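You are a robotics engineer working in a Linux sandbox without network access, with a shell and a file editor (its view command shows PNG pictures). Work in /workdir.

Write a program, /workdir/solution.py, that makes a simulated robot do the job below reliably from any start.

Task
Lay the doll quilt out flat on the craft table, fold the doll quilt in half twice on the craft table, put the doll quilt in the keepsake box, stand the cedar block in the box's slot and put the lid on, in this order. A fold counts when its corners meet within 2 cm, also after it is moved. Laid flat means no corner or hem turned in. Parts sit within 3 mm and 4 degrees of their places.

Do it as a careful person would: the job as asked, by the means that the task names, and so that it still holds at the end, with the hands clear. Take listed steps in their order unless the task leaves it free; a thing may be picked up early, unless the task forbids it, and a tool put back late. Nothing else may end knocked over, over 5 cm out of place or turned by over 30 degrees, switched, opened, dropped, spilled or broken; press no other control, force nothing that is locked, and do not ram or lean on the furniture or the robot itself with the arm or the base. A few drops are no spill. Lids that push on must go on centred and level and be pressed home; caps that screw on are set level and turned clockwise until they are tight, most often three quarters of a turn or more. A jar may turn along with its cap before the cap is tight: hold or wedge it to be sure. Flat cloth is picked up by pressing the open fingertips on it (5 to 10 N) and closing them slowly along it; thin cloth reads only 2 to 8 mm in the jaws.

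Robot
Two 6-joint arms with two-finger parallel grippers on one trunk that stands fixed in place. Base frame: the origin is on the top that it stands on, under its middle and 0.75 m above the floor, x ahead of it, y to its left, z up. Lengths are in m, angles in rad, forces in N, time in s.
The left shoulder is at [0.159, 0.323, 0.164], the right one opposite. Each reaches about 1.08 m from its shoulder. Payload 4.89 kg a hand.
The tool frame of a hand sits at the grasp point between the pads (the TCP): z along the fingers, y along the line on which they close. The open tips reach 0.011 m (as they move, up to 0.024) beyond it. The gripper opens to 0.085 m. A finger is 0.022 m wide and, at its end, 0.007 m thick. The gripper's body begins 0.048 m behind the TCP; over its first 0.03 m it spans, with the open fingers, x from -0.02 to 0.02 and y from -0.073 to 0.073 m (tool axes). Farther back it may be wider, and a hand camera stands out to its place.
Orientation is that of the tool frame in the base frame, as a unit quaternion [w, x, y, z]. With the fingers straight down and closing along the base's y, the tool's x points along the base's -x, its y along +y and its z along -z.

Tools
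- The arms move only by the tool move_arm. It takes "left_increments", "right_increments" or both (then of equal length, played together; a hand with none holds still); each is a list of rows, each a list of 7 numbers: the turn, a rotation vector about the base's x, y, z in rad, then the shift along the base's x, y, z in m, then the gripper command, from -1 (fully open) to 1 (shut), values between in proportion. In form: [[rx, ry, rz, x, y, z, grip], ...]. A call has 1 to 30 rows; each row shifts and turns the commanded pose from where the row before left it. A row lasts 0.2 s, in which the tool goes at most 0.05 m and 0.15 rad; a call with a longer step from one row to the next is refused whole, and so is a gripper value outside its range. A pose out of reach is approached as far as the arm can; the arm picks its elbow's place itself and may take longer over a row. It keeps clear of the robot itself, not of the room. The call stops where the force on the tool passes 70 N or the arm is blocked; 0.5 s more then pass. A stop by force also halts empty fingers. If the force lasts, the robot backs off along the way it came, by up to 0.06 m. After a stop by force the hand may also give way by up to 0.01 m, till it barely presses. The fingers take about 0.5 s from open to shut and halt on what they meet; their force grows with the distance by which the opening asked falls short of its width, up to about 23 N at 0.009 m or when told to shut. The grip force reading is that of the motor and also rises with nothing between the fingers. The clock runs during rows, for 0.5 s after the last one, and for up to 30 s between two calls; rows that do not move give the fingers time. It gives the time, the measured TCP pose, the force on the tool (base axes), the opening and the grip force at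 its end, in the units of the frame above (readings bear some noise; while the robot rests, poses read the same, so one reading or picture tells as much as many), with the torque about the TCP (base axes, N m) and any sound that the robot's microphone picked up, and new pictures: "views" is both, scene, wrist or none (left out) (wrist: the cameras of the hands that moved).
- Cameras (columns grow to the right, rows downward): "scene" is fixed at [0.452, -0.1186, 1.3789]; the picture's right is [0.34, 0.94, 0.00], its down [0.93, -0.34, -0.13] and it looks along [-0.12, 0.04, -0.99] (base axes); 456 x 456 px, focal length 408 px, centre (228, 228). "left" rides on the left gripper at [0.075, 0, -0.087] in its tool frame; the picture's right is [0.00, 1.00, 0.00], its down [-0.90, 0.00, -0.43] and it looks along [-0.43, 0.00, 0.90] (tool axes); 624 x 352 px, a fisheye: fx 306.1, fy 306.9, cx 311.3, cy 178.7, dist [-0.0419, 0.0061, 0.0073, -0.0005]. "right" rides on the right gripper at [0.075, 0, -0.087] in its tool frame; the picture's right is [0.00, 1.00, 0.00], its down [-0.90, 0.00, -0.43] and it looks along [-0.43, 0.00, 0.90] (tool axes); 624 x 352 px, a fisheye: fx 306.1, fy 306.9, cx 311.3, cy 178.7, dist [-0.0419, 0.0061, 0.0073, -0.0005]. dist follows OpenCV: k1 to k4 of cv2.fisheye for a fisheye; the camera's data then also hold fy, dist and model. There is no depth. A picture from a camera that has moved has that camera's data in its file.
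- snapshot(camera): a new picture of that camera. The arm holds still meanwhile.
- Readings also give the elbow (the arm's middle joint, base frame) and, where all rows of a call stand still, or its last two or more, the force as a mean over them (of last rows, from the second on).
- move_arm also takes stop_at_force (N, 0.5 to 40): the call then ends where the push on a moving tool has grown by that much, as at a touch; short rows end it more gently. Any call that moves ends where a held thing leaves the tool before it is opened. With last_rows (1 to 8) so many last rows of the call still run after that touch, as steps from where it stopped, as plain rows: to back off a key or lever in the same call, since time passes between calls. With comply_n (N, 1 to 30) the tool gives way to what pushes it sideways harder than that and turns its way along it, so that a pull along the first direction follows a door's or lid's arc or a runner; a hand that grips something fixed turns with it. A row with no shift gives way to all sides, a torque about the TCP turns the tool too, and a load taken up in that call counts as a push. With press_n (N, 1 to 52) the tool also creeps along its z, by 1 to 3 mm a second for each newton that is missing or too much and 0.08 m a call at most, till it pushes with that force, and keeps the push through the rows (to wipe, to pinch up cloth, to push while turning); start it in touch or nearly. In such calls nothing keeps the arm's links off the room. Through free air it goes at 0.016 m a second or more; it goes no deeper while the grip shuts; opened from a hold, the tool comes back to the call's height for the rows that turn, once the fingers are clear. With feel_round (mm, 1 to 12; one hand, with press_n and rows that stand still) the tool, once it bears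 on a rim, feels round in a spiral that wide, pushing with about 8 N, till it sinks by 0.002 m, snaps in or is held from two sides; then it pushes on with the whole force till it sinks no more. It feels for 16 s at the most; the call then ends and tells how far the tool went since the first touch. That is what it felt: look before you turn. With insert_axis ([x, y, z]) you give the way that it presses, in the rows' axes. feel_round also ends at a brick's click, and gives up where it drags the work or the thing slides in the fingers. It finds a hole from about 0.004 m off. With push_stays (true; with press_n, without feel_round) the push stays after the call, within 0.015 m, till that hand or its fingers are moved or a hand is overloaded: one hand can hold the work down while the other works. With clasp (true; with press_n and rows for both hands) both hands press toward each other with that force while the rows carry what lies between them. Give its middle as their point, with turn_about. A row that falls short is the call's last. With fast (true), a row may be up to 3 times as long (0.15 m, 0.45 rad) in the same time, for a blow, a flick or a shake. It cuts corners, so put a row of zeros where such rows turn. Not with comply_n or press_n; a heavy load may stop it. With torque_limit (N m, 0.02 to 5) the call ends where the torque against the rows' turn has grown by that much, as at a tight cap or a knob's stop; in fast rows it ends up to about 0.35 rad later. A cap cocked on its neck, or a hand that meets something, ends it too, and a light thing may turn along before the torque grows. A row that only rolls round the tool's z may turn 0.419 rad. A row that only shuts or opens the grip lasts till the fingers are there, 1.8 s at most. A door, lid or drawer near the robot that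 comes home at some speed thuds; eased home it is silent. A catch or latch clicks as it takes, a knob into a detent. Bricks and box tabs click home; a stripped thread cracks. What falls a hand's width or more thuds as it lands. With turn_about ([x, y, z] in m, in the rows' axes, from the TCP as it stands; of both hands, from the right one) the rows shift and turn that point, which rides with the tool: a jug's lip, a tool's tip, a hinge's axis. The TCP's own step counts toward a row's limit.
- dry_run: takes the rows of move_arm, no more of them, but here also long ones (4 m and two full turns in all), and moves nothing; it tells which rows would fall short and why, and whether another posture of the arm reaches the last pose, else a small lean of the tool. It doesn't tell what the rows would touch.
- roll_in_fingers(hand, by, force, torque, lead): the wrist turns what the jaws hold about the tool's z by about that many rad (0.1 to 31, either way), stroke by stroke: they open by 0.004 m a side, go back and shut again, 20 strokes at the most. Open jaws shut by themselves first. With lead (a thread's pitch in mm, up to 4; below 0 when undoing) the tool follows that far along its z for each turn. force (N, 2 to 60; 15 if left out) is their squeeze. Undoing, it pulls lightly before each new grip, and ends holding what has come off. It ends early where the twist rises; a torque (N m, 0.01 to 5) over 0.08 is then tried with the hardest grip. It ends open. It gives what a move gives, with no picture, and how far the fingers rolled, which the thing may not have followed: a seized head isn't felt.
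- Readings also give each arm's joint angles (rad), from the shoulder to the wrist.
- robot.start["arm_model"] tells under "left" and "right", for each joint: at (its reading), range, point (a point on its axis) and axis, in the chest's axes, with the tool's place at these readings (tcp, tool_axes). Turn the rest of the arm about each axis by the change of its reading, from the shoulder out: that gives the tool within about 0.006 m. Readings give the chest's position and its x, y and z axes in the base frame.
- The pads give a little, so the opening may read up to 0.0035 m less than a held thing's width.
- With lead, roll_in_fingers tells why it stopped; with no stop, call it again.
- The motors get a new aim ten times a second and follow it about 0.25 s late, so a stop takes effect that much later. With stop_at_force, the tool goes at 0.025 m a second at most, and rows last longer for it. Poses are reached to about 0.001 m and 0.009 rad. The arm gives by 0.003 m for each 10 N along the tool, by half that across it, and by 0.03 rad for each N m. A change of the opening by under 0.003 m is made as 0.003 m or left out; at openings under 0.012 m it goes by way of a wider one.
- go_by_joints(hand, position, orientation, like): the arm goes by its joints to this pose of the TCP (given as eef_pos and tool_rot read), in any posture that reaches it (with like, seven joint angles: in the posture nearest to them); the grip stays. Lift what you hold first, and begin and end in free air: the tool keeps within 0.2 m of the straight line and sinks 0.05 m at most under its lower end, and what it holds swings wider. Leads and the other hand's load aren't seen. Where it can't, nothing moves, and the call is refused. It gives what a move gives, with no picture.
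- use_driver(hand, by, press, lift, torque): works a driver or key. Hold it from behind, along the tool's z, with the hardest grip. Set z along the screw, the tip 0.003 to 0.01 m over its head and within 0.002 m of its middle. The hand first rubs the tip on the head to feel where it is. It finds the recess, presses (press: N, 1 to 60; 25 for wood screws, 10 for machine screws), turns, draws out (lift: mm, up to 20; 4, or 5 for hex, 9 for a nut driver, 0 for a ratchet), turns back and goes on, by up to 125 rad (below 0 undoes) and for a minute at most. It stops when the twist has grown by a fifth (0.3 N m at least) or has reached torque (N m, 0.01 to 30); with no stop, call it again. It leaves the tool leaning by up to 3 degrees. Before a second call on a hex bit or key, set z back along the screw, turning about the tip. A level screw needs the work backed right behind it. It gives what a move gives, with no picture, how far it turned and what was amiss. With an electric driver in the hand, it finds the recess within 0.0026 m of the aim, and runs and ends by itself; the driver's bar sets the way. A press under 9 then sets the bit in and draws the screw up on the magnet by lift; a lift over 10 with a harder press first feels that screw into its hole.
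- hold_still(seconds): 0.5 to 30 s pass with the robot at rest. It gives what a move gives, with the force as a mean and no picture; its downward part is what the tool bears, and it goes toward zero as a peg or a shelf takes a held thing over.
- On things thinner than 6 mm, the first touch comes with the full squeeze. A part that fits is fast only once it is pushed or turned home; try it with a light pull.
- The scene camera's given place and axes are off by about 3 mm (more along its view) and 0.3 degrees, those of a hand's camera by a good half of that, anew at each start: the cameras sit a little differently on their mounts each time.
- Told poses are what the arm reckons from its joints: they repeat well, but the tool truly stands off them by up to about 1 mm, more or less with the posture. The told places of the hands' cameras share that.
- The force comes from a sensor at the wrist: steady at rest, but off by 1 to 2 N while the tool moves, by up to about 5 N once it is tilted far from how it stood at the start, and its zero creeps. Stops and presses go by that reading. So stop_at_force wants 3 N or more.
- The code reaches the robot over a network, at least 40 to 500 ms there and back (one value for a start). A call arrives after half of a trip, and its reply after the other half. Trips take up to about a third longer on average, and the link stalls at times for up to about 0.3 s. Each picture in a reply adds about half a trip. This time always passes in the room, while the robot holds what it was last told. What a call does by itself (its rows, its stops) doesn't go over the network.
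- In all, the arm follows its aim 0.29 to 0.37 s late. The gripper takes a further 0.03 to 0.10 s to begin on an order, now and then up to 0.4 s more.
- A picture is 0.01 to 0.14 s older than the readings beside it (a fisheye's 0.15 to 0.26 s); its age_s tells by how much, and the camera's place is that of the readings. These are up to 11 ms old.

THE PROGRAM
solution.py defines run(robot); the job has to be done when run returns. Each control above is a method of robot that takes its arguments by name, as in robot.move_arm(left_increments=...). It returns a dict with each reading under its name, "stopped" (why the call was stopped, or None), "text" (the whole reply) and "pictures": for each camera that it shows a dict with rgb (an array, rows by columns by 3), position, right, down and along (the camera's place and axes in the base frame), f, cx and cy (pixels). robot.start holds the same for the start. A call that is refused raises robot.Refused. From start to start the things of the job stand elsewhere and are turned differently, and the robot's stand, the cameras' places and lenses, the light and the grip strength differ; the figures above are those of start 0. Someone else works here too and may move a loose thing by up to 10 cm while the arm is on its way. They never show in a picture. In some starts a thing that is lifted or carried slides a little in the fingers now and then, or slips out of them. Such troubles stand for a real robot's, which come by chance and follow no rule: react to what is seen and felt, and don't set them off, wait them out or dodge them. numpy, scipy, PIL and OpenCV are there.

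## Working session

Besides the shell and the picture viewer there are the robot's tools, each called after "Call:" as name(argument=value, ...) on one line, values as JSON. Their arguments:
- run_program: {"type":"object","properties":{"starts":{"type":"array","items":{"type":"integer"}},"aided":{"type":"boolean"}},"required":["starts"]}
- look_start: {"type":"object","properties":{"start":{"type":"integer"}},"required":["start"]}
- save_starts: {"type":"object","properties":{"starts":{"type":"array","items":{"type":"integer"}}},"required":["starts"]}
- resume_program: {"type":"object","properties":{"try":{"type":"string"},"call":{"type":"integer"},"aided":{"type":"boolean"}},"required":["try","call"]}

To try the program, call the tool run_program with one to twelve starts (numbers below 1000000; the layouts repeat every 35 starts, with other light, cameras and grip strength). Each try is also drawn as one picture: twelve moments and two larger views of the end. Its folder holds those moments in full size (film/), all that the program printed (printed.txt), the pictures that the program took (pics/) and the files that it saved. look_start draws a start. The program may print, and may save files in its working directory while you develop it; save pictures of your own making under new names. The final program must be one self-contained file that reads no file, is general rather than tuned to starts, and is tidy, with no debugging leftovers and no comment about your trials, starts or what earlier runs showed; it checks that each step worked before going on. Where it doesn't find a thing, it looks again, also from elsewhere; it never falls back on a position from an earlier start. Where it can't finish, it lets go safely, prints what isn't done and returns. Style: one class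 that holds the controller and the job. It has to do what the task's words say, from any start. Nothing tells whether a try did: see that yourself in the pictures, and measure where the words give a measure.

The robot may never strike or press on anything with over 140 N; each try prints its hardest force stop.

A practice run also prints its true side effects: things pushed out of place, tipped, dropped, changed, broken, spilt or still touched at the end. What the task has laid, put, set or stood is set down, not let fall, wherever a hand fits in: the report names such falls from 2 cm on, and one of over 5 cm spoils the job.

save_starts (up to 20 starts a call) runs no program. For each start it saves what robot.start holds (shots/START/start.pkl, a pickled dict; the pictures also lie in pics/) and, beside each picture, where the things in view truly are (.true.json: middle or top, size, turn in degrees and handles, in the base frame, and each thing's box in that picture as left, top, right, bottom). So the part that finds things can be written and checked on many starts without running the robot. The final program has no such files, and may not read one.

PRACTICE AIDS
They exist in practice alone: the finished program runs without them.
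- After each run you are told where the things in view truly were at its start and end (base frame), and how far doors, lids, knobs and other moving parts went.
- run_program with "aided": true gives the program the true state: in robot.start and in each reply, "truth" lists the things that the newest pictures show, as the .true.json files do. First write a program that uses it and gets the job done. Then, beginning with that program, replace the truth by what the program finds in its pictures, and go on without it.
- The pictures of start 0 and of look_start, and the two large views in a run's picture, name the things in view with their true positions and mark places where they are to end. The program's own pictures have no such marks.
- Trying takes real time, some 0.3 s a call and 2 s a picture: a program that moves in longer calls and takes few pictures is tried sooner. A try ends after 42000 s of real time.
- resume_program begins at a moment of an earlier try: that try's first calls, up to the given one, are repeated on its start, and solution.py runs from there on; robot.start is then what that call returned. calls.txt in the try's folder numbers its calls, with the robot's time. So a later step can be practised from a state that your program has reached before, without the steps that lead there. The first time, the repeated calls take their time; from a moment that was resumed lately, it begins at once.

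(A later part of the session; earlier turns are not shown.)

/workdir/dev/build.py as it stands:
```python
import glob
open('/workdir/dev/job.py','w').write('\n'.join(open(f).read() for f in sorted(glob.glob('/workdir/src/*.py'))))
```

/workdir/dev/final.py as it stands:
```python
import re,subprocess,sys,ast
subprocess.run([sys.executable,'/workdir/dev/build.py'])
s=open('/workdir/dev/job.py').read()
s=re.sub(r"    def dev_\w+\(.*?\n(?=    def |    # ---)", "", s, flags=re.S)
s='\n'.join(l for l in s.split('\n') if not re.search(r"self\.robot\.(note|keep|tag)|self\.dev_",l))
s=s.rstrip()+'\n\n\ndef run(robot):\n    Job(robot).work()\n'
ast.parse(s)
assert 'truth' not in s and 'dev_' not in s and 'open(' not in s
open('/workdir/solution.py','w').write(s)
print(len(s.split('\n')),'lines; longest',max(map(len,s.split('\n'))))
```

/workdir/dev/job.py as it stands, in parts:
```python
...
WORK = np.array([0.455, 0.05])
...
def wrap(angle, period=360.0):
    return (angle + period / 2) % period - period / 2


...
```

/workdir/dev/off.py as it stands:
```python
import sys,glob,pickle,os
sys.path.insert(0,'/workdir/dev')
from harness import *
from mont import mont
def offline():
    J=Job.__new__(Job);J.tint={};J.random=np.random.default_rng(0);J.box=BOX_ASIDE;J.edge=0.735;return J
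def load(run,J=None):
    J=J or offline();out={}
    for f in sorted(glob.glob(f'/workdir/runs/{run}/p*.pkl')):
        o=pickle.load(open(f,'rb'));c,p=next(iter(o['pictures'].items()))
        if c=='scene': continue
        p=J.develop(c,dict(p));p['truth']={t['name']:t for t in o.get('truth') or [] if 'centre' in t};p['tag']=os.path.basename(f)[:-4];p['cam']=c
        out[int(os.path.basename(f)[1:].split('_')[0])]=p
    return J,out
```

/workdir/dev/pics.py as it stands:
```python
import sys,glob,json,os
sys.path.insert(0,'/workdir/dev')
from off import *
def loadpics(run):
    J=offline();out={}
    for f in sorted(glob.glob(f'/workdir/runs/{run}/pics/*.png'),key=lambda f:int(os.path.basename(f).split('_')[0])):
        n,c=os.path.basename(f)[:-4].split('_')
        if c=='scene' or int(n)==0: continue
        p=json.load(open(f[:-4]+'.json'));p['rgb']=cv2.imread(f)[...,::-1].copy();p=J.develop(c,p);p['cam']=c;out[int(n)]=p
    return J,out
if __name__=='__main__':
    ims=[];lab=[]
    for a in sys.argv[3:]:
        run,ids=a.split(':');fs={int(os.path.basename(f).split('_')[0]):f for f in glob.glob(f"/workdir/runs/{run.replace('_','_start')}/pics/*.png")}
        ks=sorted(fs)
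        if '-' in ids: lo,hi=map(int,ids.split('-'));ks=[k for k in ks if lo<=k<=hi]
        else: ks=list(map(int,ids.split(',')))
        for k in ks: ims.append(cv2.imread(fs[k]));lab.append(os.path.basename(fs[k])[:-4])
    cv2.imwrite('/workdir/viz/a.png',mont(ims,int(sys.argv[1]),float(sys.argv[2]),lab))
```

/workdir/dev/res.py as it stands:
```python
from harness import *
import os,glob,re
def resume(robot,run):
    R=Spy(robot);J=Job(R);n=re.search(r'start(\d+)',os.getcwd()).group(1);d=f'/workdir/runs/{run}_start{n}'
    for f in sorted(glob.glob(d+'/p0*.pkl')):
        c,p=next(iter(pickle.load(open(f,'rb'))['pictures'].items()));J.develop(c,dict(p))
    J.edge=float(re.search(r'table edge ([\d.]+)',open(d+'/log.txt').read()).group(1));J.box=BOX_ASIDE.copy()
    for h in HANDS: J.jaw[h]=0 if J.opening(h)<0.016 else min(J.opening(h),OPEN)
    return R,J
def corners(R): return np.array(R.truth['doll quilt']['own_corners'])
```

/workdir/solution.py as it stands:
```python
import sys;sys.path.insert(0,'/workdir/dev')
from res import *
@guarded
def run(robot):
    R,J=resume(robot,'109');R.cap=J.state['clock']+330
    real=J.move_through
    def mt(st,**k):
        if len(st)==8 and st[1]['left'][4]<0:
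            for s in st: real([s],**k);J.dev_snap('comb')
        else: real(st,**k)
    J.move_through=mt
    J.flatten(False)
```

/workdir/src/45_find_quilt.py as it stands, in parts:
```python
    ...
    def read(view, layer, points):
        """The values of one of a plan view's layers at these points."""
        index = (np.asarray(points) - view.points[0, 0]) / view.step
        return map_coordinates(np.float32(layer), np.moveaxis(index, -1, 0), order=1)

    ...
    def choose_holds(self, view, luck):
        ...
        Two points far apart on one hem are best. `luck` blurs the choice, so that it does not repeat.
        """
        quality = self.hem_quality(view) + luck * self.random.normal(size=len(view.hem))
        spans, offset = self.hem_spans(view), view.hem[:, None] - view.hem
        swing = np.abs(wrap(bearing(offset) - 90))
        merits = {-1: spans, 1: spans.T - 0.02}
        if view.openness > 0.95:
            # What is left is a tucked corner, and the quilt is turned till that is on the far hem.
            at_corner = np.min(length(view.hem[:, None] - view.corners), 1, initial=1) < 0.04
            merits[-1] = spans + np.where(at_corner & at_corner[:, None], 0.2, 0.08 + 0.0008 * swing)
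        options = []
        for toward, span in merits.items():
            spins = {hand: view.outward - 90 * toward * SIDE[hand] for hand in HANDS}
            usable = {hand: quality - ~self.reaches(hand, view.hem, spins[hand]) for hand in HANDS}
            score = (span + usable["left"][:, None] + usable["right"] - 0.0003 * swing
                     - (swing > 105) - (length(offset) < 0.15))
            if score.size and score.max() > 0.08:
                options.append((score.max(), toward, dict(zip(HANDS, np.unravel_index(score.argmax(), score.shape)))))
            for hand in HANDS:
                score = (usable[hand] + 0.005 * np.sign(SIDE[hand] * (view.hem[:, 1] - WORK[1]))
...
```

View /workdir/viz/a.png

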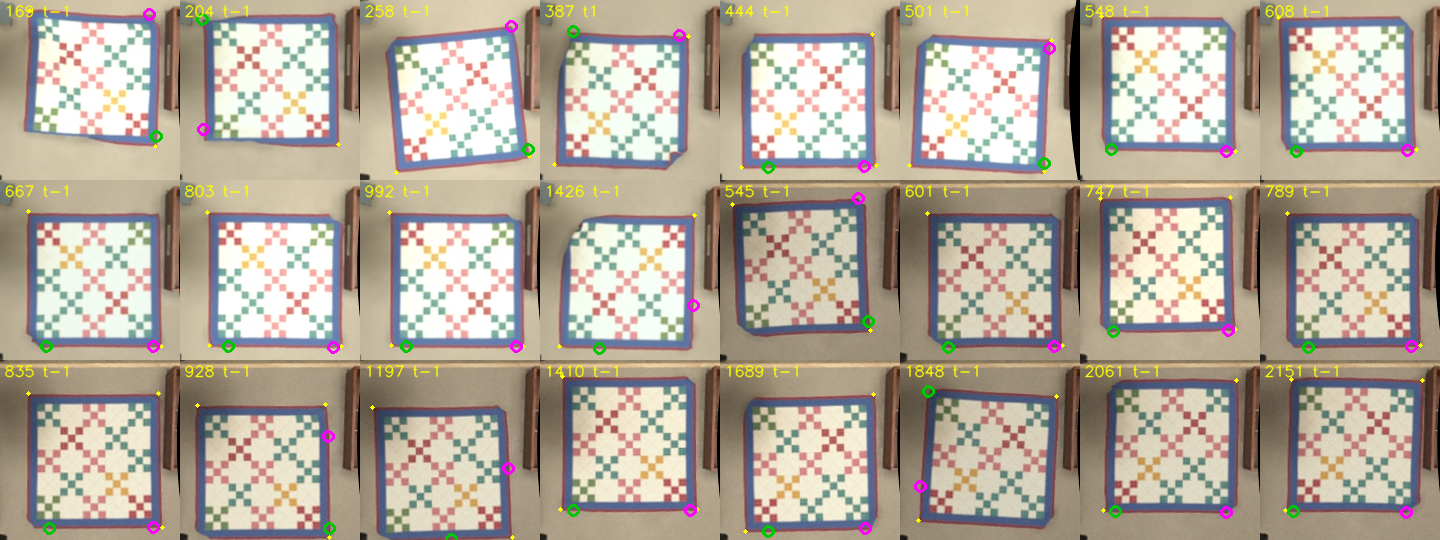

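Call:
resume_program(try="runs/109_start88", call=133, aided=true)

```text
start 88: the program ran to its end; ended at 480 s after 58 calls; force stops 0; side effects: none; picture: runs/128_start88/film.png
truly, at the start (base frame, m): doll quilt middle [0.381, 0.133, 0.024], its own corners [[0.406, 0.109, 0.001], [0.476, 0.231, 0.021], [0.389, 0.249, 0.001], [0.331, 0.07, 0.001]], 29% lying open; craft table top [0.29, 0.1, 0.0], turned 90.0 degrees; keepsake box top [0.441, -0.258, 0.006], turned -13.0 degrees; keepsake box middle [0.445, -0.24, 0.032], turned -13.0 degrees; cedar block middle [0.656, 0.367, 0.022], turned 111.0 degrees; keepsake box lid middle [0.376, 0.466, 0.022], turned -83.0 degrees; cedar block board middle [0.615, 0.457, 0.004], turned 62.0 degrees
truly, at the end (base frame, m): doll quilt middle [0.461, 0.061, 0.001], its own corners [[0.651, 0.249, 0.001], [0.275, 0.249, 0.001], [0.271, -0.126, 0.001], [0.646, -0.125, 0.001]], 99% lying open; craft table top [0.29, 0.1, 0.0], turned 90.0 degrees; keepsake box top [0.519, -0.332, 0.006], turned -1.0 degrees; keepsake box middle [0.519, -0.313, 0.032], turned -1.0 degrees; cedar block middle [0.656, 0.367, 0.022], turned 111.0 degrees; keepsake box lid middle [0.376, 0.466, 0.022], turned -83.0 degrees
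```

```bash
cd /workdir; sed 's/ w .*corners/ /' runs/128_start88/log.txt | cut -c1-170
```

```text
  edge {'left': [-2.4, 1.3, 9.0, 1.1], 'right': [-1.8, 2.4, 9.2, 5.4]}
  pinched {'left': 0.0024, 'right': 0.0032}
  spread 0.3222000620732404
    comb 4 tips [573, 211, 356] [573, -111, 356]  [591, 247, 15] [559, 239, 355] [573, -132, 356] [554, -114, 31]
    comb 5 tips [727, 211, 387] [727, -112, 388]  [722, 248, 47] [712, 237, 383] [727, -132, 387] [684, -109, 69]
    comb 6 tips [727, 211, 277] [727, -110, 277]  [734, 249, -64] [713, 237, 273] [726, -131, 277] [700, -108, -44]
    comb 7 tips [600, 212, 246] [599, -112, 246]  [693, 248, -77] [588, 242, 247] [599, -132, 246] [666, -105, -60]
    comb 8 tips [480, 211, 196] [481, -111, 196]  [717, 248, -19] [469, 241, 197] [480, -132, 196] [690, -118, -36]
    comb 9 tips [367, 211, 107] [365, -111, 105]  [663, 249, 1] [355, 241, 108] [364, -132, 106] [663, -123, 1]
    comb 10 tips [279, 211, 16] [279, -111, 17]  [617, 249, 1] [267, 241, 17] [279, -132, 18] [617, -124, 1]
    comb 11 tips [250, 211, 7] [250, -112, 7]  [590, 249, 1] [239, 240, 7] [250, -132, 7] [590, -124, 1]
laid 12 447.0 (1.0, 0.02) corners 2 open 1.03 toward -1
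  dragged True {'left': array([-1.3,  0.4,  4.5]), 'right': array([-1.5,  0.4,  6.2])}
smoothed 13 479.0 (0.99, 0.006) [4. 4. 2. 3.]
```

```bash
cd /workdir && python - <<'EOF'
s=open('src/45_find_quilt.py').read()
old=s[s.index("            at_corner = np.min("):s.index("        options = []\n        for toward, span in merits")]
s=s.replace(old,"""            turn = np.sum(view.corners[:, 0] < WORK[0]) < 2
            merits[-1] = spans + 0.1 + 0.0015 * swing * turn - (np.abs(wrap(view.outward - view.outward[:, None])) > 45)
""")
open('src/45_find_quilt.py','w').write(s)
EOF
python dev/build.py; ls runs/127_start117/pics/*.png | awk -F/ '{print $NF}' | sort -n | tail -42 | tr '\n' ' '; ls runs/127_start117; python dev/pics.py 6 0.38 127_117:895-1041
```

```text
870_left.png 873_left.png 884_right.png 887_right.png 890_right.png 893_right.png 897_right.png 900_right.png 903_right.png 914_right.png 917_right.png 920_right.png 929_right.png 933_left.png 936_left.png 939_left.png 943_right.png 946_right.png 949_right.png 975_right.png 979_left.png 984_right.png 987_right.png 990_right.png 1002_left.png 1005_left.png 1008_left.png 1013_right.png 1016_right.png 1019_right.png 1044_right.png 1048_left.png 1053_right.png 1056_right.png 1059_right.png 1074_right.png 1078_left.png 1082_left.png 1085_left.png 1089_right.png 1092_right.png 1095_right.png calls.txt
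film
film.png
pics
printed.txt
solution.py
```

View /workdir/viz/a.png

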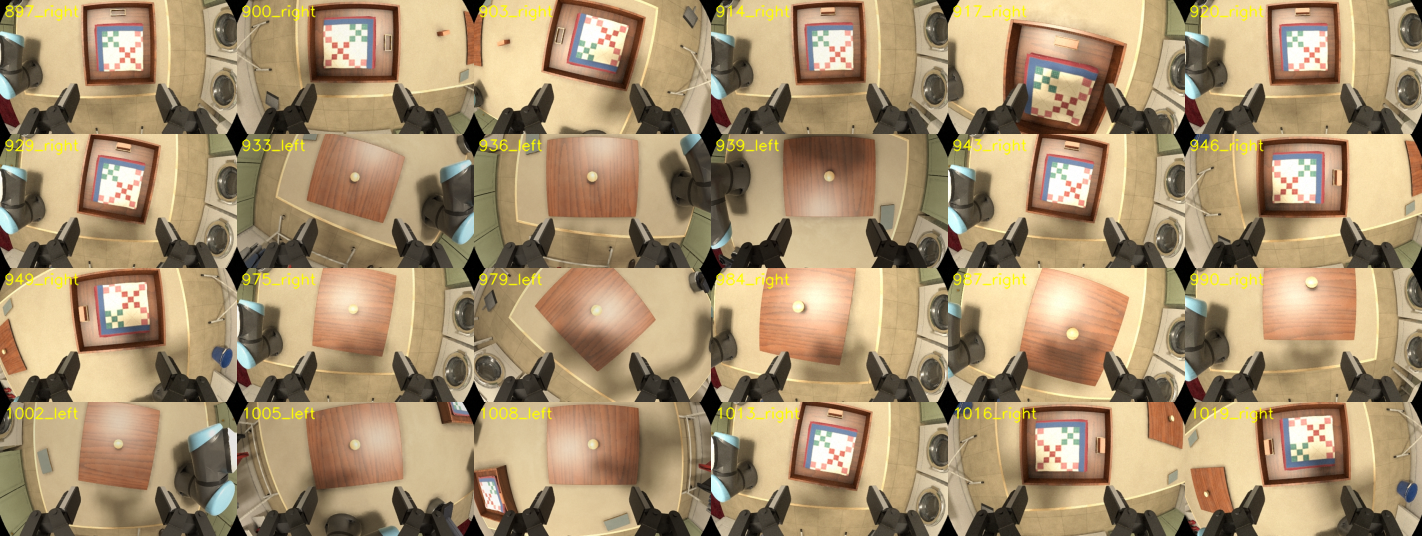

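```bash
cd /workdir && python dev/final.py && wc -l solution.py src/*.py && ls dev && ls runs | tail -5
```

```text
1315 lines; longest 123
  1314 solution.py
    91 src/10_head.py
   105 src/20_motion.py
    54 src/30_cameras.py
   194 src/40_find_rigid.py
   282 src/45_find_quilt.py
   381 src/50_quilt_steps.py
   175 src/60_rigid_steps.py
    92 src/70_job.py
  2688 total
__pycache__
base.py
bench1.py
blocksets.pkl
build.py
core.py
corner.py
corner2.py
counter
crop.py
crops.py
data.py
draw.py
exp.py
final.py
first.py
flatres.pkl
flatsets.pkl
fold1.py
fold2.py
foldsets.pkl
full.py
grid.py
harness.py
job.py
lay1.py
lay_box.py
layouts.pkl
lidtest.py
mont.py
multi.py
off.py
old_40_silhouette.txt
old_50_trace.txt
old_flat.txt
pics.py
pinch.py
plan.py
plan2.py
planv.py
res.py
seq.py
show.py
src_v2
surveys.py
t_bench.py
t_bias.py
t_block.py
t_block2.py
t_block3.py
t_checks.py
t_close.py
t_crease.py
t_fit.py
t_flare.py
t_flat.py
t_flat2.py
t_flat3.py
t_folded.py
t_half.py
t_hold.py
t_kink.py
t_nf.py
t_offy.py
t_pinch.py
t_quant.py
t_raise.py
t_red.py
t_rigid.py
t_shear.py
t_short.py
t_sum.py
t_surv.py
t_tip.py
tintrun
transfer.py
zoom.py
127_start120
127_start121
127_start122
127_start123
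128_start88
```

```bash
cd /workdir && cat src/10_head.py src/20_motion.py src/70_job.py
```

```text
"""Flatten the doll quilt, fold it twice, box it, stand the cedar block in the slot, put the lid on.

Lengths are in metres and angles in degrees, in the base frame. The pose of a hand is
[x, y, z, spin, lean_x, lean_y]: the fingers point down and close across the bearing `spin`,
and the hand's body then leans toward the vector `lean` by that vector's length.
The place of a thing is [x, y, yaw].
"""
from types import SimpleNamespace

import cv2
import numpy as np
from scipy.ndimage import binary_fill_holes, map_coordinates
from scipy.optimize import least_squares
from scipy.sparse.csgraph import shortest_path
from scipy.spatial.transform import Rotation

HANDS = ("left", "right")
SIDE = {"left": 1, "right": -1}
ARM_BASE = np.array([0.06, 0.42])            # the left arm's; the right one's is mirrored
CAMERA_MOUNT = np.array([0.075, 0.0, -0.087])
OPEN = 0.085

QUILT = 0.37                                 # side of the square quilt
BORDER = 0.025                               # width of its blue border with the red binding
CORNER_HOLD = 0.022                          # how far from a corner the hem is taken
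GRIP_SPREAD = 0.14                           # between the hands on the folded quilt
OVERHANG = 0.035                             # how far its end is slid over the table's edge
BOX_HALF = np.array([0.133, 0.153])          # half sides of the box and of its lid
RIM_Z = 0.064
FLOOR_Z = 0.006
LID_Z = 0.014                                # top face of the lid while it lies on the table
LID_RISE = 0.056                             # from there to its seat on the box
KNOB = 0.031                                 # height of the knob
SLOT_OFFSET = 0.1215                         # from the box's middle, along its long side
SLOT_Z = 0.024
BLOCK = np.array([0.05, 0.018, 0.044])

# How the table is shared out while the quilt is worked on.
WORK = np.array([0.455, 0.05])
FOLDED = np.array([0.44, 0.025])
BOX_ASIDE = np.array([0.52, -0.315, 0.0])
LID_ASIDE = np.array([0.33, 0.55])
HANDOVER = np.array([0.46, 0.08])


def unit(angle):
    return np.stack([np.cos(np.radians(angle)), np.sin(np.radians(angle))], -1)


def bearing(vector):
    return np.degrees(np.arctan2(vector[..., 1], vector[..., 0]))


def wrap(angle, period=360.0):
    return (angle + period / 2) % period - period / 2


def length(vector):
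    return np.linalg.norm(vector, axis=-1)


def placed(place, points):
    """Points given in a thing's own axes, in the base frame."""
    return place[:2] + np.asarray(points) @ np.array([unit(place[2]), unit(place[2] + 90)])


def gap(place, points):
    """How far points lie outside the outline of the box or the lid at this place."""
    offset = np.asarray(points)[..., :2] - place[:2]
    return np.max(np.abs(placed(np.array([0, 0, -place[2]]), offset)) - BOX_HALF, -1)


def attitude(spin, lean_x=0.0, lean_y=0.0):
    """The tool's axes as the columns of a matrix."""
    lean = Rotation.from_rotvec([-lean_y, lean_x, 0.0], degrees=True)
    return (lean * Rotation.from_euler("ZY", [spin, 180], degrees=True)).as_matrix()


class Job:
    """The controller and the job. A step that fails its check raises RuntimeError."""

    def __init__(self, robot):
        self.robot = robot
        self.state = robot.hold_still(seconds=0.5)
        self.jaw = {hand: OPEN for hand in HANDS}
        self.tint = {}
        self.random = np.random.default_rng(0)
        self.box = np.array([0.48, -0.25])       # where to look first; yaws are added once they are seen
        self.lid = np.array([0.42, 0.4])
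        self.home = self.edge = None
        self.folded = False
    # ------------------------------------------------------------------ motion

    def pose(self, hand):
        w, x, y, z = self.state[hand + "_tool_rot"]
        axes = Rotation.from_quat([x, y, z, w]).as_matrix()
        lean = unit(bearing(-axes[:2, 2])) * np.degrees(np.arccos(np.clip(-axes[2, 2], -1, 1)))
        spin = bearing((attitude(0, *lean).T @ axes)[:2, 0] * [1, -1])
        joints = np.degrees(self.state[hand + "_joint angles"])
        wound = SIDE[hand] * (joints[6] - joints[0])
        return np.array([*self.state[hand + "_eef_pos"], wound + wrap(spin - wound), *lean])

    def opening(self, hand):
        return self.state[hand + "_opening"]

    @staticmethod
    def heading(hand, point):
        """The spin at which the wrist is in the middle of its range over this point."""
        offset = np.asarray(point)[..., :2] - ARM_BASE * [1, SIDE[hand]]
        return bearing(offset) + SIDE[hand] * np.degrees(np.arcsin(0.133 / np.maximum(length(offset), 0.2)))

    def spin_for(self, hand, point, spin, period=360.0):
        middle = self.heading(hand, point)
        return middle + np.clip(wrap(spin - middle, period), -165, 165)

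    @staticmethod
    def overhang(width):
        """How far the fingertips reach beyond the tool point at this opening."""
        return np.sqrt(0.057 ** 2 - (width / 2 - 0.006) ** 2) - 0.033

    def tip_at(self, point, z, spin, lean=(0, 0), width=0.0, finger=None):
        """The pose with the fingertips, or the one on the side `finger`, at this point."""
        axes = attitude(spin, *lean)
        position = np.array([*point, z]) - axes[:, 2] * self.overhang(width)
        if finger is not None:
            position -= np.sign(axes[:2, 1] @ finger) * axes[:, 1] * width / 2
        return np.array([*position, spin, *lean])

    @staticmethod
    def row(start, end, width):
        turn = Rotation.from_matrix(attitude(*end[3:]) @ attitude(*start[3:]).T).as_rotvec()
        grip = float(np.clip(1 - 2 * width / OPEN, -1, 1))
        return [*turn.tolist(), *(end - start)[:3].tolist(), grip]

    def play(self, steps, **options):
        """Runs, for each hand, a list of (pose, opening) that begins where the hand is aimed.

        Tells whether all rows ran.
        """
        rows = {hand: [self.row(a[0], *b) for a, b in zip(s, s[1:])] for hand, s in steps.items()}
        for hand, s in steps.items():
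            self.jaw[hand] = s[-1][1]
        for first in range(0, len(next(iter(rows.values()))), 30):
            part = {hand + "_increments": r[first:first + 30] for hand, r in rows.items()}
            self.state = self.robot.move_arm(**part, **options)
            if self.state["stopped"]:
                return False
        return True

    def try_move(self, paths, speed=0.2, jaw=None, wait=0, **options):
        """Takes the hands in step through their poses and tells whether they got there."""
        paths = {hand: np.vstack([self.pose(hand), path]) for hand, path in paths.items()}
        legs = np.abs(np.diff(list(paths.values()), axis=1))
        turn = legs[..., 3] + length(legs[..., 4:])
        counts = np.ceil(np.maximum(length(legs[..., :3]) / (0.2 * speed), turn / 8).max(0) + 1e-6)
        steps = {}
        for hand, path in paths.items():
            poses = [path[0]]
            for start, end, count in zip(path, path[1:], counts):
                poses += list(np.linspace(start, end, int(count) + 1)[1:])
            width = self.jaw[hand] if jaw is None else jaw
            steps[hand] = [(pose, width) for pose in poses + poses[-1:] * wait]
        return self.play(steps, **options) and all(
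            length(self.pose(hand)[:3] - path[-1, :3]) < 0.012 for hand, path in paths.items())

    def move(self, paths, **options):
        if not self.try_move(paths, **options):
            raise RuntimeError(self.state["stopped"] or "a hand did not reach its pose")

    def shifted(self, hand, x=0.0, y=0.0, z=0.0):
        return self.pose(hand) + [x, y, z, 0, 0, 0]

    def travel(self, goals, height=0.16, **options):
        """Goes up, over and down to the goals."""
        paths = {}
        for hand, goal in goals.items():
            start, goal = self.pose(hand), np.asarray(goal, float)
            paths[hand] = [np.maximum(pose, [-1, -1, height, -999, -99, -99]) for pose in (start, goal)] + [goal]
        self.move(paths, **options)

    def park(self, *hands):
        goals = {hand: np.array([0.45, 0.56 * SIDE[hand], 0.3, 0, 0, 0]) for hand in hands}
        goals = {hand: goal for hand, goal in goals.items() if length((goal - self.pose(hand))[:3]) > 0.01}
        if goals:
            self.travel(goals, height=0.2)

    def grip(self, hands, width, rows=4):
        self.play({hand: [(self.pose(hand), width)] * (rows + 1) for hand in hands})

    def touch(self, hand, depth, force=4.0):
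        """Lowers the hand till it meets something, and tells whether it did."""
        self.try_move({hand: self.shifted(hand, z=-depth)}, stop_at_force=force)
        return bool(self.state["stopped"])

    def wrench(self, hand):
        return np.array([self.state[hand + "_wrist_force"], self.state[hand + "_torque"]])
    # ------------------------------------------------------------------ the job

    def let_go(self):
        """Sets down whatever the hands hold and draws them back."""
        laden = [hand for hand in HANDS if self.has_cloth(hand, 0.016)]
        if laden and self.pose(laden[0])[2] > 0.07:
            over = np.clip(WORK - np.mean([self.pose(hand)[:2] for hand in laden], 0), (-0.3, -0.1), 0.1)
            self.try_move({hand: self.shifted(hand, *over, 0.06 - self.pose(hand)[2]) for hand in laden}, speed=0.12)
        for hand in HANDS:
            if self.jaw[hand] == 0 and self.opening(hand) > 0.016:
                self.touch(hand, self.pose(hand)[2])
        for hand in HANDS:
            self.grip([hand], min(OPEN, self.opening(hand) + 0.02))
        for hand in HANDS:
            self.try_move({hand: self.shifted(hand, z=np.clip(0.15 - self.pose(hand)[2], 0, 0.07))}, speed=0.1)
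        for hand in HANDS:
            pose, base = self.pose(hand), ARM_BASE * [1, SIDE[hand]]
            nearer = base + unit(bearing(pose[:2] - base)) * np.clip(length(pose[:2] - base) - 0.06, 0.3, 0.8)
            self.try_move({hand: [*nearer, max(pose[2], 0.16), pose[3], 0, 0]}, speed=0.1)
        self.park(*HANDS)

    def look_round(self):
        """Notes where the box belongs, as near to where it stands as the left hand reaches, and where the table ends."""
        self.park(*HANDS)
        self.find_box()
        offset = ARM_BASE - self.box[:2]
        self.home = self.box + [*unit(bearing(offset)) * max(length(offset) - 0.875, 0), 0]
        self.edge = self.feel_edge()
        self.park("left")

    def pack_quilt(self):
        """Lays the quilt flat, folds it twice and puts it in the box."""
        self.robot.tag = 'room'
        folded, self.folded = self.folded, False
        if not folded:
            self.make_room()
        field = self.flatten(folded)
        self.folded = True
        self.robot.tag = 'field'
        self.fold_once(field)
        self.park("right")
        self.robot.tag = 'half'
        self.fold_twice(self.check_fold("left", FOLDED, 1))
        self.park("left")
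        self.robot.tag = 'box'
        self.slide_box(BOX_ASIDE)
        self.park("right")
        self.robot.tag = 'quarter'
        self.box_quilt(self.check_fold("left", FOLDED - [QUILT / 4, 0], 2))
        self.park("left")
        self.robot.tag = 'boxed'
        outline = self.check_fold("right", self.box[:2], 2, FLOOR_Z)
        toward_slot = (outline - self.box[:2]) @ unit(self.box[2] + 90)
        if gap(self.box, outline).max() > 0.02 or toward_slot.max() > SLOT_OFFSET - 0.012:
            raise RuntimeError("the quilt does not lie inside the box and clear of the slot")
        self.robot.tag = 'block'

    def close_box(self):
        """Slides the box back to where it stood and puts the lid on."""
        self.robot.tag = 'lid'
        self.slide_box(self.home)
        self.park("right")
        self.put_lid()
        self.park("left")

    def succeeds(self, step):
        try:
            step()
            return True
        except (RuntimeError, self.robot.Refused) as error:
            print("Failed:", error)
            self.robot.note('FAILED', self.robot.n, self.state['clock'], error)
            return False

    def persist(self, step, tries):
        """Tries a step till its checks pass, and tells whether they did."""
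        for _ in range(tries):
            if self.succeeds(step):
                return True
            self.succeeds(self.let_go)
        return False

    def work(self):
        steps = [(self.look_round, 3, "finding the box and the table's edge"),
                 (self.pack_quilt, 6, "laying the quilt flat, folding it twice and putting it in the box"),
                 (self.put_block, 10, "standing the cedar block in the slot"),
                 (self.close_box, 10, "putting the lid on")]
        for done, (step, tries, _) in enumerate(steps):
            if not self.persist(step, tries):
                print("Not done:", "; ".join(name for _, _, name in steps[done:]))
                return
        print("Done.")
```

```bash
cd /workdir && cat src/50_quilt_steps.py
```

```text
    # ------------------------------------------------------------------ handling the quilt

    def has_cloth(self, hand, thickest=0.01):
        return self.jaw[hand] == 0 and 0.0017 < self.opening(hand) < thickest

    def pinch_edges(self, holds, width, thickness=0.003):
        """For each {hand: (point on an edge, outward bearing, spin)}, sweeps the edge up between the fingers.

        The inner finger presses the cloth down and stays; the outer one bears on the table and closes.
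        """
        level, step_up = {hand: 0.035 for hand in holds}, {hand: thickness for hand in holds}

        def at(hand, opening):
            point, outward, spin = holds[hand]
            out = unit(outward)
            lean = out * np.degrees(np.arcsin(step_up[hand] / (opening + 0.007)))
            return self.tip_at(point - out * (width - 0.004), level[hand] + step_up[hand] / 2, spin, lean, opening, -out)

        def load(hand):
            force, torque = self.wrench(hand) - zero[hand]
            return force[2], np.array([-torque[1], torque[0]]) @ unit(holds[hand][1]) / max(force[2], 3)

        self.move({hand: at(hand, width) for hand in holds}, jaw=width, wait=2)
        zero = {hand: self.wrench(hand) for hand in holds}
        for hand in holds:
            before = self.pose(hand)[2]
            self.touch(hand, 0.045)
            level[hand] += self.pose(hand)[2] - before
        for trial in range(7):
            loads = {hand: load(hand) for hand in holds}
            if trial and all(abs(force - 10) < 2.5 and abs(lever - 0.005) < 0.008 for force, lever in loads.values()):
                break
            steps = {}
            for hand, (force, lever) in loads.items():
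                start = at(hand, width)
                level[hand] -= 0.0003 * (10 - force)
                step_up[hand] -= 0.02 * np.clip(lever - 0.005, -0.03, 0.03) * (trial > 0)
                steps[hand] = [(start, width)] + [(at(hand, width), width)] * 3
            self.play(steps)
        self.robot.note('  edge', {h: np.round([level[h] * 1000, step_up[h] * 1000, load(h)[0], load(h)[1] * 1000], 1).tolist() for h in holds})
        # The arm answers later than the fingers, so its rows lead theirs by one.
        openings = np.linspace(width, 0.013, round((width - 0.013) / 0.004) + 1)
        self.play({hand: [(at(hand, ahead) + [0, 0, 1e-5 * i, 0, 0, 0], opening) for i, (ahead, opening)
                          in enumerate(zip([*openings, 0.013], [width, *openings]))] for hand in holds})
        steps = {}
        for hand in holds:
            start = self.pose(hand)
            eased = start + [*unit(holds[hand][1]) * -0.005, 0.0003 * (load(hand)[0] - 7), 0, 0, 0]
            steps[hand] = [(start, 0.013)] + [(eased, 0.013)] * 2 + [(eased + [0, 0, 1e-4, 0, 0, 0], 0)] * 3
        self.play(steps)
        self.try_move({hand: self.shifted(hand, z=0.004) * [1, 1, 1, 1, 0, 0] for hand in holds}, wait=1)
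        self.robot.note('  pinched', {h: self.opening(h) for h in holds})

    def pinch_tops(self, poses):
        """At each {hand: pose}, presses both fingertips on the cloth and gathers its top layer between them."""
        self.travel({hand: [*pose[:2], 0.045, *pose[3:]] for hand, pose in poses.items()}, jaw=0.052)
        for hand in poses:
            self.touch(hand, 0.04)
            self.play({hand: [(self.pose(hand), width) for width in (*np.linspace(0.052, 0, 9), 0, 0)]}, press_n=7)
            self.try_move({hand: self.shifted(hand, z=0.004)})
        self.robot.note('  top pinched', {h: self.opening(h) for h in poses})
        if not all(map(self.has_cloth, poses)):
            raise RuntimeError("the cloth did not stay in the fingers")

    def take_hem(self, holds):
        """Takes the hem at these points, each hand trying again till it has a good hold."""
        for width in (0.04, 0.044, 0.04, 0.048):
            missing = {hand: hold for hand, hold in holds.items() if not self.has_cloth(hand)}
            if not missing:
                return
            if any(self.jaw[hand] == 0 for hand in missing):
                self.grip(missing, width, rows=2)
            self.travel({hand: [*point, 0.11, spin, 0, 0] for hand, (point, _, spin) in missing.items()},
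                        height=0.11 if len(missing) < len(holds) else 0.16, jaw=width)
            for hand, (point, outward, spin) in missing.items():
                self.robot.tag = 'close'
                point, outward = self.confirm_hem(hand, point, outward)
                missing[hand] = point, outward, self.spin_for(hand, point, spin + wrap(outward - spin - 90, 180))
            self.pinch_edges(missing, width)
        if not all(map(self.has_cloth, holds)):
            raise RuntimeError("the hem did not stay in the fingers")

    def abreast(self, hands, middle, z, spread, across=90, lean=0):
        """Poses side by side, the left hand at the bearing `across` from the right, cameras outward."""
        poses = {}
        for hand in hands:
            point = middle + SIDE[hand] * spread / 2 * unit(across)
            spin = np.clip(across - 180 * (hand == "left"), *self.heading(hand, point) + np.array([-165, 165]))
            poses[hand] = np.array([*point, z, spin, lean, 0])
        return poses

    def move_through(self, stations, **options):
        self.move({hand: [station[hand] for station in stations] for hand in stations[0]}, **options)

    def stretch(self, widest):
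        """Draws the left hand away from the right till the cloth between them is taut; gives their distance."""
        offset = (self.pose("left") - self.pose("right"))[:2]
        away = unit(bearing(offset)) * max(widest - length(offset), 0.001)
        self.try_move({"left": self.shifted("left", *away)}, stop_at_force=3)
        return length((self.pose("left") - self.pose("right"))[:2])

    def slip_off(self, ways, width=OPEN):
        """Opens a little and sweeps on in each {hand: direction}, which also wipes the held edge flat."""
        self.play({hand: [(self.pose(hand), self.opening(hand) + 0.017)] * 3 for hand in ways})
        self.try_move({hand: self.shifted(hand, *0.03 * way, 0.017) for hand, way in ways.items()}, speed=0.07)
        self.grip(ways, width, rows=3)
        self.try_move({hand: self.shifted(hand, z=0.1) for hand in ways})

    def spread_out(self, hands, toward):
        """Lifts the quilt till it hangs, and draws it out over the table along x."""
        spread = 0.12
        self.move({hand: self.shifted(hand, z=0.03) for hand in hands}, speed=0.1)
        if len(hands) == 2:
            offset = (self.pose("left") - self.pose("right"))[:2]
            middle, spread = (self.pose("left") + self.pose("right"))[:2] / 2, length(offset)
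            across = 90 + wrap(bearing(offset) - 90)
            goal = np.array([WORK[0] - 0.08 * toward, WORK[1] + (spread - 0.33) / 4])
            self.move_through([self.abreast(hands, middle + (goal - middle) * t, 0.06 + 0.12 * t, spread,
                                            across + (90 - across) * t) for t in np.linspace(0.2, 1, 5)], speed=0.12)
            spread = self.stretch(QUILT - 0.01)
        self.robot.note('  spread', spread)
        start, end = WORK + np.array([(0.21, 0), (-0.205, 0)] if toward < 0 else [(-0.245, -0.03), (0.17, 0)])
        stations = [self.abreast(hands, start + (end - start) * t, z, spread) for t, z in (
            (0.22, 0.38), (0, 0.42), (0.01, 0.385), (0.145, 0.345), (0.385, 0.27), (0.72, 0.13), (0.93, 0.04), (1, 0.031))]
        if toward < 0 and spread > 0.25:
            # Drawn up over the table's edge, the free hem has its tucked corners combed out.
            stations[1:5] = [self.abreast(hands, (x, WORK[1]), z, spread, lean=lean) for x, z, lean in (
                (self.edge + 0.035, 0.41, -15), (self.edge + 0.035, 0.3, -15), (0.6, 0.27, 0), (0.48, 0.22, 0))]
        self.move_through(stations, speed=0.12)
        self.slip_off(dict.fromkeys(hands, np.array([toward, 0])))

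    def drag(self, start, end, spread, *across):
        """Presses two fingertips on the quilt, on either side of the start, and slides it to the end."""
        self.travel(self.abreast(HANDS, start, 0.045, spread, across[0]), jaw=0)
        for _ in range(4):
            for hand in HANDS:
                self.touch(hand, 0.03)
            self.play({hand: [(self.pose(hand), 0)] * 3 for hand in HANDS}, press_n=5)
            goals = {hand: self.abreast(HANDS, end, self.pose(hand)[2], spread, across[-1])[hand] for hand in HANDS}
            arrived = self.try_move(goals, speed=0.05, press_n=5)
            self.robot.note('  dragged', arrived, {h: self.wrench(h)[0] for h in HANDS})
            self.move({hand: self.shifted(hand, z=0.05 if arrived else 0.01) for hand in HANDS})
            if arrived:
                return
        raise RuntimeError("the quilt could not be slid along the table")

    def smooth(self, toward):
        """Draws an open quilt back by the hem that was laid first, which unrolls the hem that was held."""
        view = self.survey()
        self.robot.note('laid', self.robot.n, self.state['clock'], self.robot.quilt(), 'corners', len(view.corners), 'open %.2f' % view.openness, 'toward', toward)
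        if view.openness < 0.75 or len(view.hem) < 80:
            return False
        corners = self.frame(view.hem, -0.015)
        first, second = corners[np.argsort(toward * corners[:, 0])[:2]]
        start, across, spread = (first + second) / 2, bearing(first - second) % 180, QUILT - 0.11
        if (abs(length(first - second) + 0.025 - QUILT) > 0.02
                or any(length(view.hem - start - side * spread / 2 * unit(across)).min() > 0.02 for side in (1, -1))):
            return False
        way = unit(across + 90 * toward) * np.clip(0.208 - abs(start[0] - 0.44), 0.02, 0.06)
        self.drag(start, start + way, spread, across)
        self.park("right")
        return True

    def stroke_tip(self, corner, outward):
        """Strokes down the tip of a corner that stands up."""
        hand, other = HANDS if corner[1] > WORK[1] else HANDS[::-1]
        self.park(other)
        self.travel(self.abreast([hand], corner - 0.05 * outward, 0.03, 0), jaw=0)
        self.try_move(self.abreast([hand], corner - 0.008 * outward, 0.03, 0), speed=0.04)
        self.touch(hand, 0.01)
        self.park(hand)

    def finish_flat(self):
        """The corners of the quilt's field, if no hem or corner is turned in once raised tips are stroked down."""
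        field, blunt = self.flat_field(self.survey())
        self.robot.note('smoothed', self.robot.n, self.state['clock'], self.robot.quilt(), np.round(blunt * 1000))
        if 0.009 < blunt.max() < 0.023:
            for corner in field[blunt > 0.009]:
                outward = unit(bearing(corner - field.mean(0)))
                self.stroke_tip(corner + BORDER * 2 ** 0.5 * outward, outward)
            field, blunt = self.flat_field(self.survey())
            self.robot.note('stroked', self.robot.n, self.state['clock'], self.robot.quilt(), np.round(blunt * 1000))
        return field if blunt.max() < 0.0125 else None

    def flatten(self, tangled):
        """Spreads the quilt out till it lies flat, and gives the corners of its field."""
        for attempt in range(12):
            self.robot.tag = 'survey'
            view = self.survey()
            holds, toward = self.choose_holds(view, 0.003 * min(attempt, 6))
            self.robot.keep((holds, toward))
            # A pinch of the top layer alone parts layers that a hold on the hem would keep together.
            tangled = (tangled or attempt == 7) and view.openness < 0.6
            pinch = self.choose_pinch(view) if tangled or not holds else None
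            hands = list(pinch or holds)
            try:
                self.park(*(hand for hand in HANDS if hand not in hands))
                if pinch:
                    self.pinch_tops(pinch)
                else:
                    self.take_hem(holds)
                self.spread_out(hands, toward)
                self.park("right")
                self.robot.tag = 'survey'
                field = self.finish_flat() if self.smooth(toward) else None
                if field is not None:
                    return field
                tangled = False
            except RuntimeError as error:
                print("Spreading the quilt again:", error)
                self.let_go()
                tangled = True
        raise RuntimeError("the quilt could not be laid flat")

    def fold_once(self, field):
        """Lifts the quilt by the middles of two hems, so that its halves hang together, and lays them down.

        The cloth has a grain, so the crease always runs the same way across its pattern.
        """
        field = self.measure_field(field)
        crease = field[:2].mean(0) - field[2:].mean(0)
        across, spread = 135 + wrap(bearing(crease) - 135, 180), length(crease) + 2 * (BORDER - 0.02)
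        self.robot.note('  across', across, self.dev_red)
        self.pinch_tops(self.abreast(HANDS, field.mean(0), 0, spread, across))
        self.move({hand: self.shifted(hand, z=0.03) for hand in HANDS}, speed=0.1)
        spread = self.stretch(QUILT - 0.02)
        middle = (self.pose("left") + self.pose("right"))[:2] / 2
        goal = FOLDED + [0, 0.2]
        self.robot.note('  spread', spread)
        self.move_through([self.abreast(HANDS, middle + (goal - middle) * t, 0.27, spread, across + (180 - across) * t)
                           for t in np.linspace(0, 1, 7)], speed=0.12, wait=2)
        self.dev_snap('hang1')
        # The hems land at a grazing angle, so that no corner is tucked under.
        self.move_through([self.abreast(HANDS, goal - [0, along], z, spread, 180) for along, z in (
            (0, 0.197), (0.11, 0.182), (0.16, 0.167), (0.21, 0.134), (0.25, 0.084), (0.28, 0.031))], speed=0.12)
        # The far end of the crease is left standing, for the right hand to take again.
        self.slip_off({"left": unit(-90), "right": 0.25 * unit(-90)})

    def take_end(self, outline):
        """Takes both layers of the half-folded quilt's far end; gives the left hand's point and the hands' distance.

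        The right hand pinches the crease beside that end and raises it. The left one puts a
        finger under the raised end and runs it along to the hems.
        """
        _, crease, hems, _ = outline
        across = bearing(hems - crease)
        ahead, aside = unit(across - 90), unit(across)
        pinch = crease - 0.022 * ahead
        self.travel({"left": [*(hems + 0.1 * aside), 0.15, across - 180, 0, 0],
                     "right": [*pinch, 0.1, across - 90, 0, 0]}, jaw=0.034)
        self.pinch_edges({"right": (pinch, across + 180, across - 90)}, 0.034)
        if not self.has_cloth("right"):
            raise RuntimeError("the crease did not stay in the fingers")
        self.move({"right": [self.tip_at(pinch + 0.025 * aside + inward * unit(across + 27), z, across - 90, -lean * aside)
                             for inward, z, lean in ((0.008, 0.04, 15), (0.025, 0.085, 35))]}, speed=0.1)
        self.move({"left": [*hems, 0.12, across - 180, 0, 0]}, jaw=0.07)
        seen = self.sight_corner(hems, across + 180)
        self.robot.note('  far corner', hems, seen, across)
        self.dev_snap('raised')

        def under(point, z, opening=0.07):
            return self.tip_at(point, z, across - 180, 48 * ahead, opening, ahead)

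        entry, hold = crease + 0.086 * aside, seen - 0.005 * aside - 0.038 * ahead
        self.move({"left": [under(hems + 0.03 * ahead, 0.07), under(entry + 0.03 * ahead, 0.03),
                            under(entry + 0.015 * ahead, 0.0065)]})
        entry -= 0.038 * ahead
        self.move({"left": [under(entry, 0.0065), under(0.7 * entry + 0.3 * hold, 0.016), under(hold, 0.016)]},
                  speed=0.05)
        self.shut_onto(lambda opening: {"left": under(hold, 0.016, opening)}, 0.07)
        self.dev_snap('shut')
        return hold, np.hypot((hold - pinch) @ aside - 0.047, 0.069) - 0.01

    def shut_onto(self, poses, width):
        """Shuts the fingers onto the one that lies under the cloth; poses(opening) keeps that one still."""
        openings = [*np.linspace(width, 0.012, 6), 0.003, 0, 0, 0, 0]
        self.play({hand: [(poses(ahead)[hand], opening) for ahead, opening in zip(openings, [width, *openings])]
                   for hand in poses(0)})
        if not all(self.has_cloth(hand, 0.016) for hand in poses(0)):
            raise RuntimeError("the quilt's end is not in the fingers")

    def fold_twice(self, outline):
        """Carries the far end of the half-folded quilt over onto its near end."""
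        start, spread = self.take_end(outline)
        across = bearing(outline[3] - outline[0])
        ahead, aside = unit(across - 90), unit(across)
        inset = 0.011 + (outline[2] - start) @ unit(bearing(outline[2] - outline[1]))

        def station(t, corner):
            point = start + (corner - inset * aside + 0.032 * ahead - start) * t
            z = 0.016 + 0.2 * min(t, 1 - t)
            return {"left": self.tip_at(point, z, across - 180, (48 - 73 * t) * ahead),
                    "right": self.tip_at(point - spread * aside, z + 0.002, across - 90 + 180 * t,
                                         -(35 + 15 * np.sin(np.pi * t)) * aside)}

        corner = outline[3]
        self.move({"right": station(0, corner)["right"]}, speed=0.1)
        self.move_through([station(t, corner) for t in np.linspace(0.125, 0.75, 6)], speed=0.1)
        self.dev_snap('apex')
        corner = self.sight_corner(corner, across - 90)
        self.robot.note('  corner', corner)
        self.move_through([station(t, corner) for t in (0.875, 1)], speed=0.1)
        self.dev_snap('down')
        self.slip_off({"left": -ahead, "right": -aside}, 0.04)
        self.dev_snap('off')

    def feel_edge(self):
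        """The x of the table's far edge."""
        self.travel({"left": self.tip_at((0.8, 0.1), 0.015, 0)}, jaw=0)
        if self.touch("left", 0.027) or self.try_move({"left": self.shifted("left", x=-0.2)}, stop_at_force=3):
            raise RuntimeError("the table's edge was not found")
        edge = self.pose("left")[0] - 0.0155
        self.robot.note('  table edge', edge, self.wrench('left')[0])
        self.move({"left": [self.shifted("left", x=0.01), self.shifted("left", x=0.01, z=0.1)]})
        return edge

    def crease_hold(self, middle, z, lean, across=90, width=0.0):
        """Poses with the farther fingertips on either side of the middle; hands that lean ahead also lean apart."""
        ahead, aside = unit(across - 90), unit(across)
        return {hand: self.tip_at(middle + side * GRIP_SPREAD / 2 * aside, z, across - 90 - side * (90 - 0.2 * lean),
                                  lean * (ahead + 0.6 * side * aside), width, ahead) for hand, side in SIDE.items()}

    def take_crease(self, outline):
        """Slides the folded quilt's crease over the table's edge and takes all layers there by their faces."""
        across = bearing(outline[2] - outline[1])
        edge = np.array([self.edge, FOLDED[1]])
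        self.drag(outline[1:3].mean(0) - 0.055 * unit(across - 90), edge + [OVERHANG - 0.055, 0], GRIP_SPREAD, across, 90)
        self.dev_snap('dragged')
        self.move(self.crease_hold(edge + [OVERHANG + 0.008, 0], 0.04, 38, width=OPEN), jaw=OPEN)
        self.move_through([self.crease_hold(edge + [x, 0], z, 38, width=OPEN) for x, z in (
            (OVERHANG + 0.008, -0.01), (0.028, -0.03), (0.008, -0.03), (0.005, 0.008))], speed=0.06)
        self.dev_snap('up')
        hold = edge + [0.005, 0]
        self.shut_onto(lambda opening: self.crease_hold(hold, 0.008, 38, width=opening), OPEN)
        # A round crease can prop the left jaws open, and the inner layers would slide out: it is rolled flat.
        for _ in range(5):
            width = self.opening("left")
            if width < 0.009:
                break
            self.robot.note('  propped', self.opening("left"), self.opening("right"))
            for lean, opening, jaw in ((18, width, width + 0.007), (46, width + 0.007, 0)):
                self.move({"left": self.crease_hold(hold, 0.008, lean, width=opening)["left"]}, speed=0.03, wait=1)
                self.grip(["left"], jaw)
        self.dev_snap('shut')
        return edge

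    def box_quilt(self, outline):
        """Lifts the folded quilt by its crease and draws it over the box's near rim onto the floor."""
        edge = self.take_crease(outline)
        self.move_through([self.crease_hold(edge - [back, 0], z, lean) for back, z, lean in (
            (0.01, 0.06, 25), (0.055, 0.13, 10), (0.125, 0.19, 0), (0.145, 0.26, 0))], speed=0.1)
        self.dev_snap('hang')
        across = 90 + wrap(self.box[2], 180)
        ahead, goal = unit(across - 90), placed(self.box, (0, -0.019))
        self.move(self.crease_hold(goal - 0.17 * ahead, 0.26, 0, across), speed=0.1, wait=4)
        self.dev_snap('before')
        self.move_through([self.crease_hold(goal + along * ahead, z, 0, across) for along, z in (
            (-0.17, 0.17), (-0.1, 0.16), (-0.035, 0.135), (-0.015, 0.105), (0.058, 0.024))], speed=0.08)
        self.dev_snap('down')
        self.slip_off(dict.fromkeys(HANDS, ahead), 0.03)
        self.dev_snap('off')

    def dev_fold(self, folds, outline, fitted, excess, bare, whole, tip):
        R = self.robot
        if 'doll quilt' not in R.truth: return R.note('FOLD', R.tag, R.n, excess * 1000, round(bare * 1000), whole)
        c = np.array(R.truth['doll quilt']['own_corners'])
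        d = c[np.argsort(c[:, 0])]
        t = length(d[::2] - d[1::2]).max() if folds == 1 else length(c[:, None] - c).max()
        c = c[np.argsort(c[:, 2])]
        R.note('FOLD', R.tag, R.n, self.state['clock'], 'true', round(t * 1000), 'excess', np.round(excess * 1000), 'bare', round(bare * 1000), 'whole %.2f' % whole, 'tip', round(tip * 1000), 'corners', np.round((c - c[0] * [1, 1, 0] * (folds - 1)) * 1000).astype(int).tolist())

    def dev_snap(self, tag):
        R = self.robot
        if 'doll quilt' not in R.truth: return
        old, R.tag = R.tag, tag
        R.snapshot(camera='left')
        if tag in ('shut', 'down', 'off'): R.snapshot(camera='right')
        c = np.array(R.truth['doll quilt']['own_corners'])
        tips = [self.pose(h)[:3] + attitude(*self.pose(h)[3:])[:, 2] * self.overhang(self.opening(h)) for h in HANDS]
        R.note('   ', tag, R.n, 'tips', *np.round(np.array(tips) * 1000).astype(int).tolist(), 'w', *[self.opening(h) for h in HANDS], 'f', *[self.wrench(h)[0] for h in HANDS], 'corners', *np.round(c * 1000).astype(int).tolist())
        R.tag = old
```

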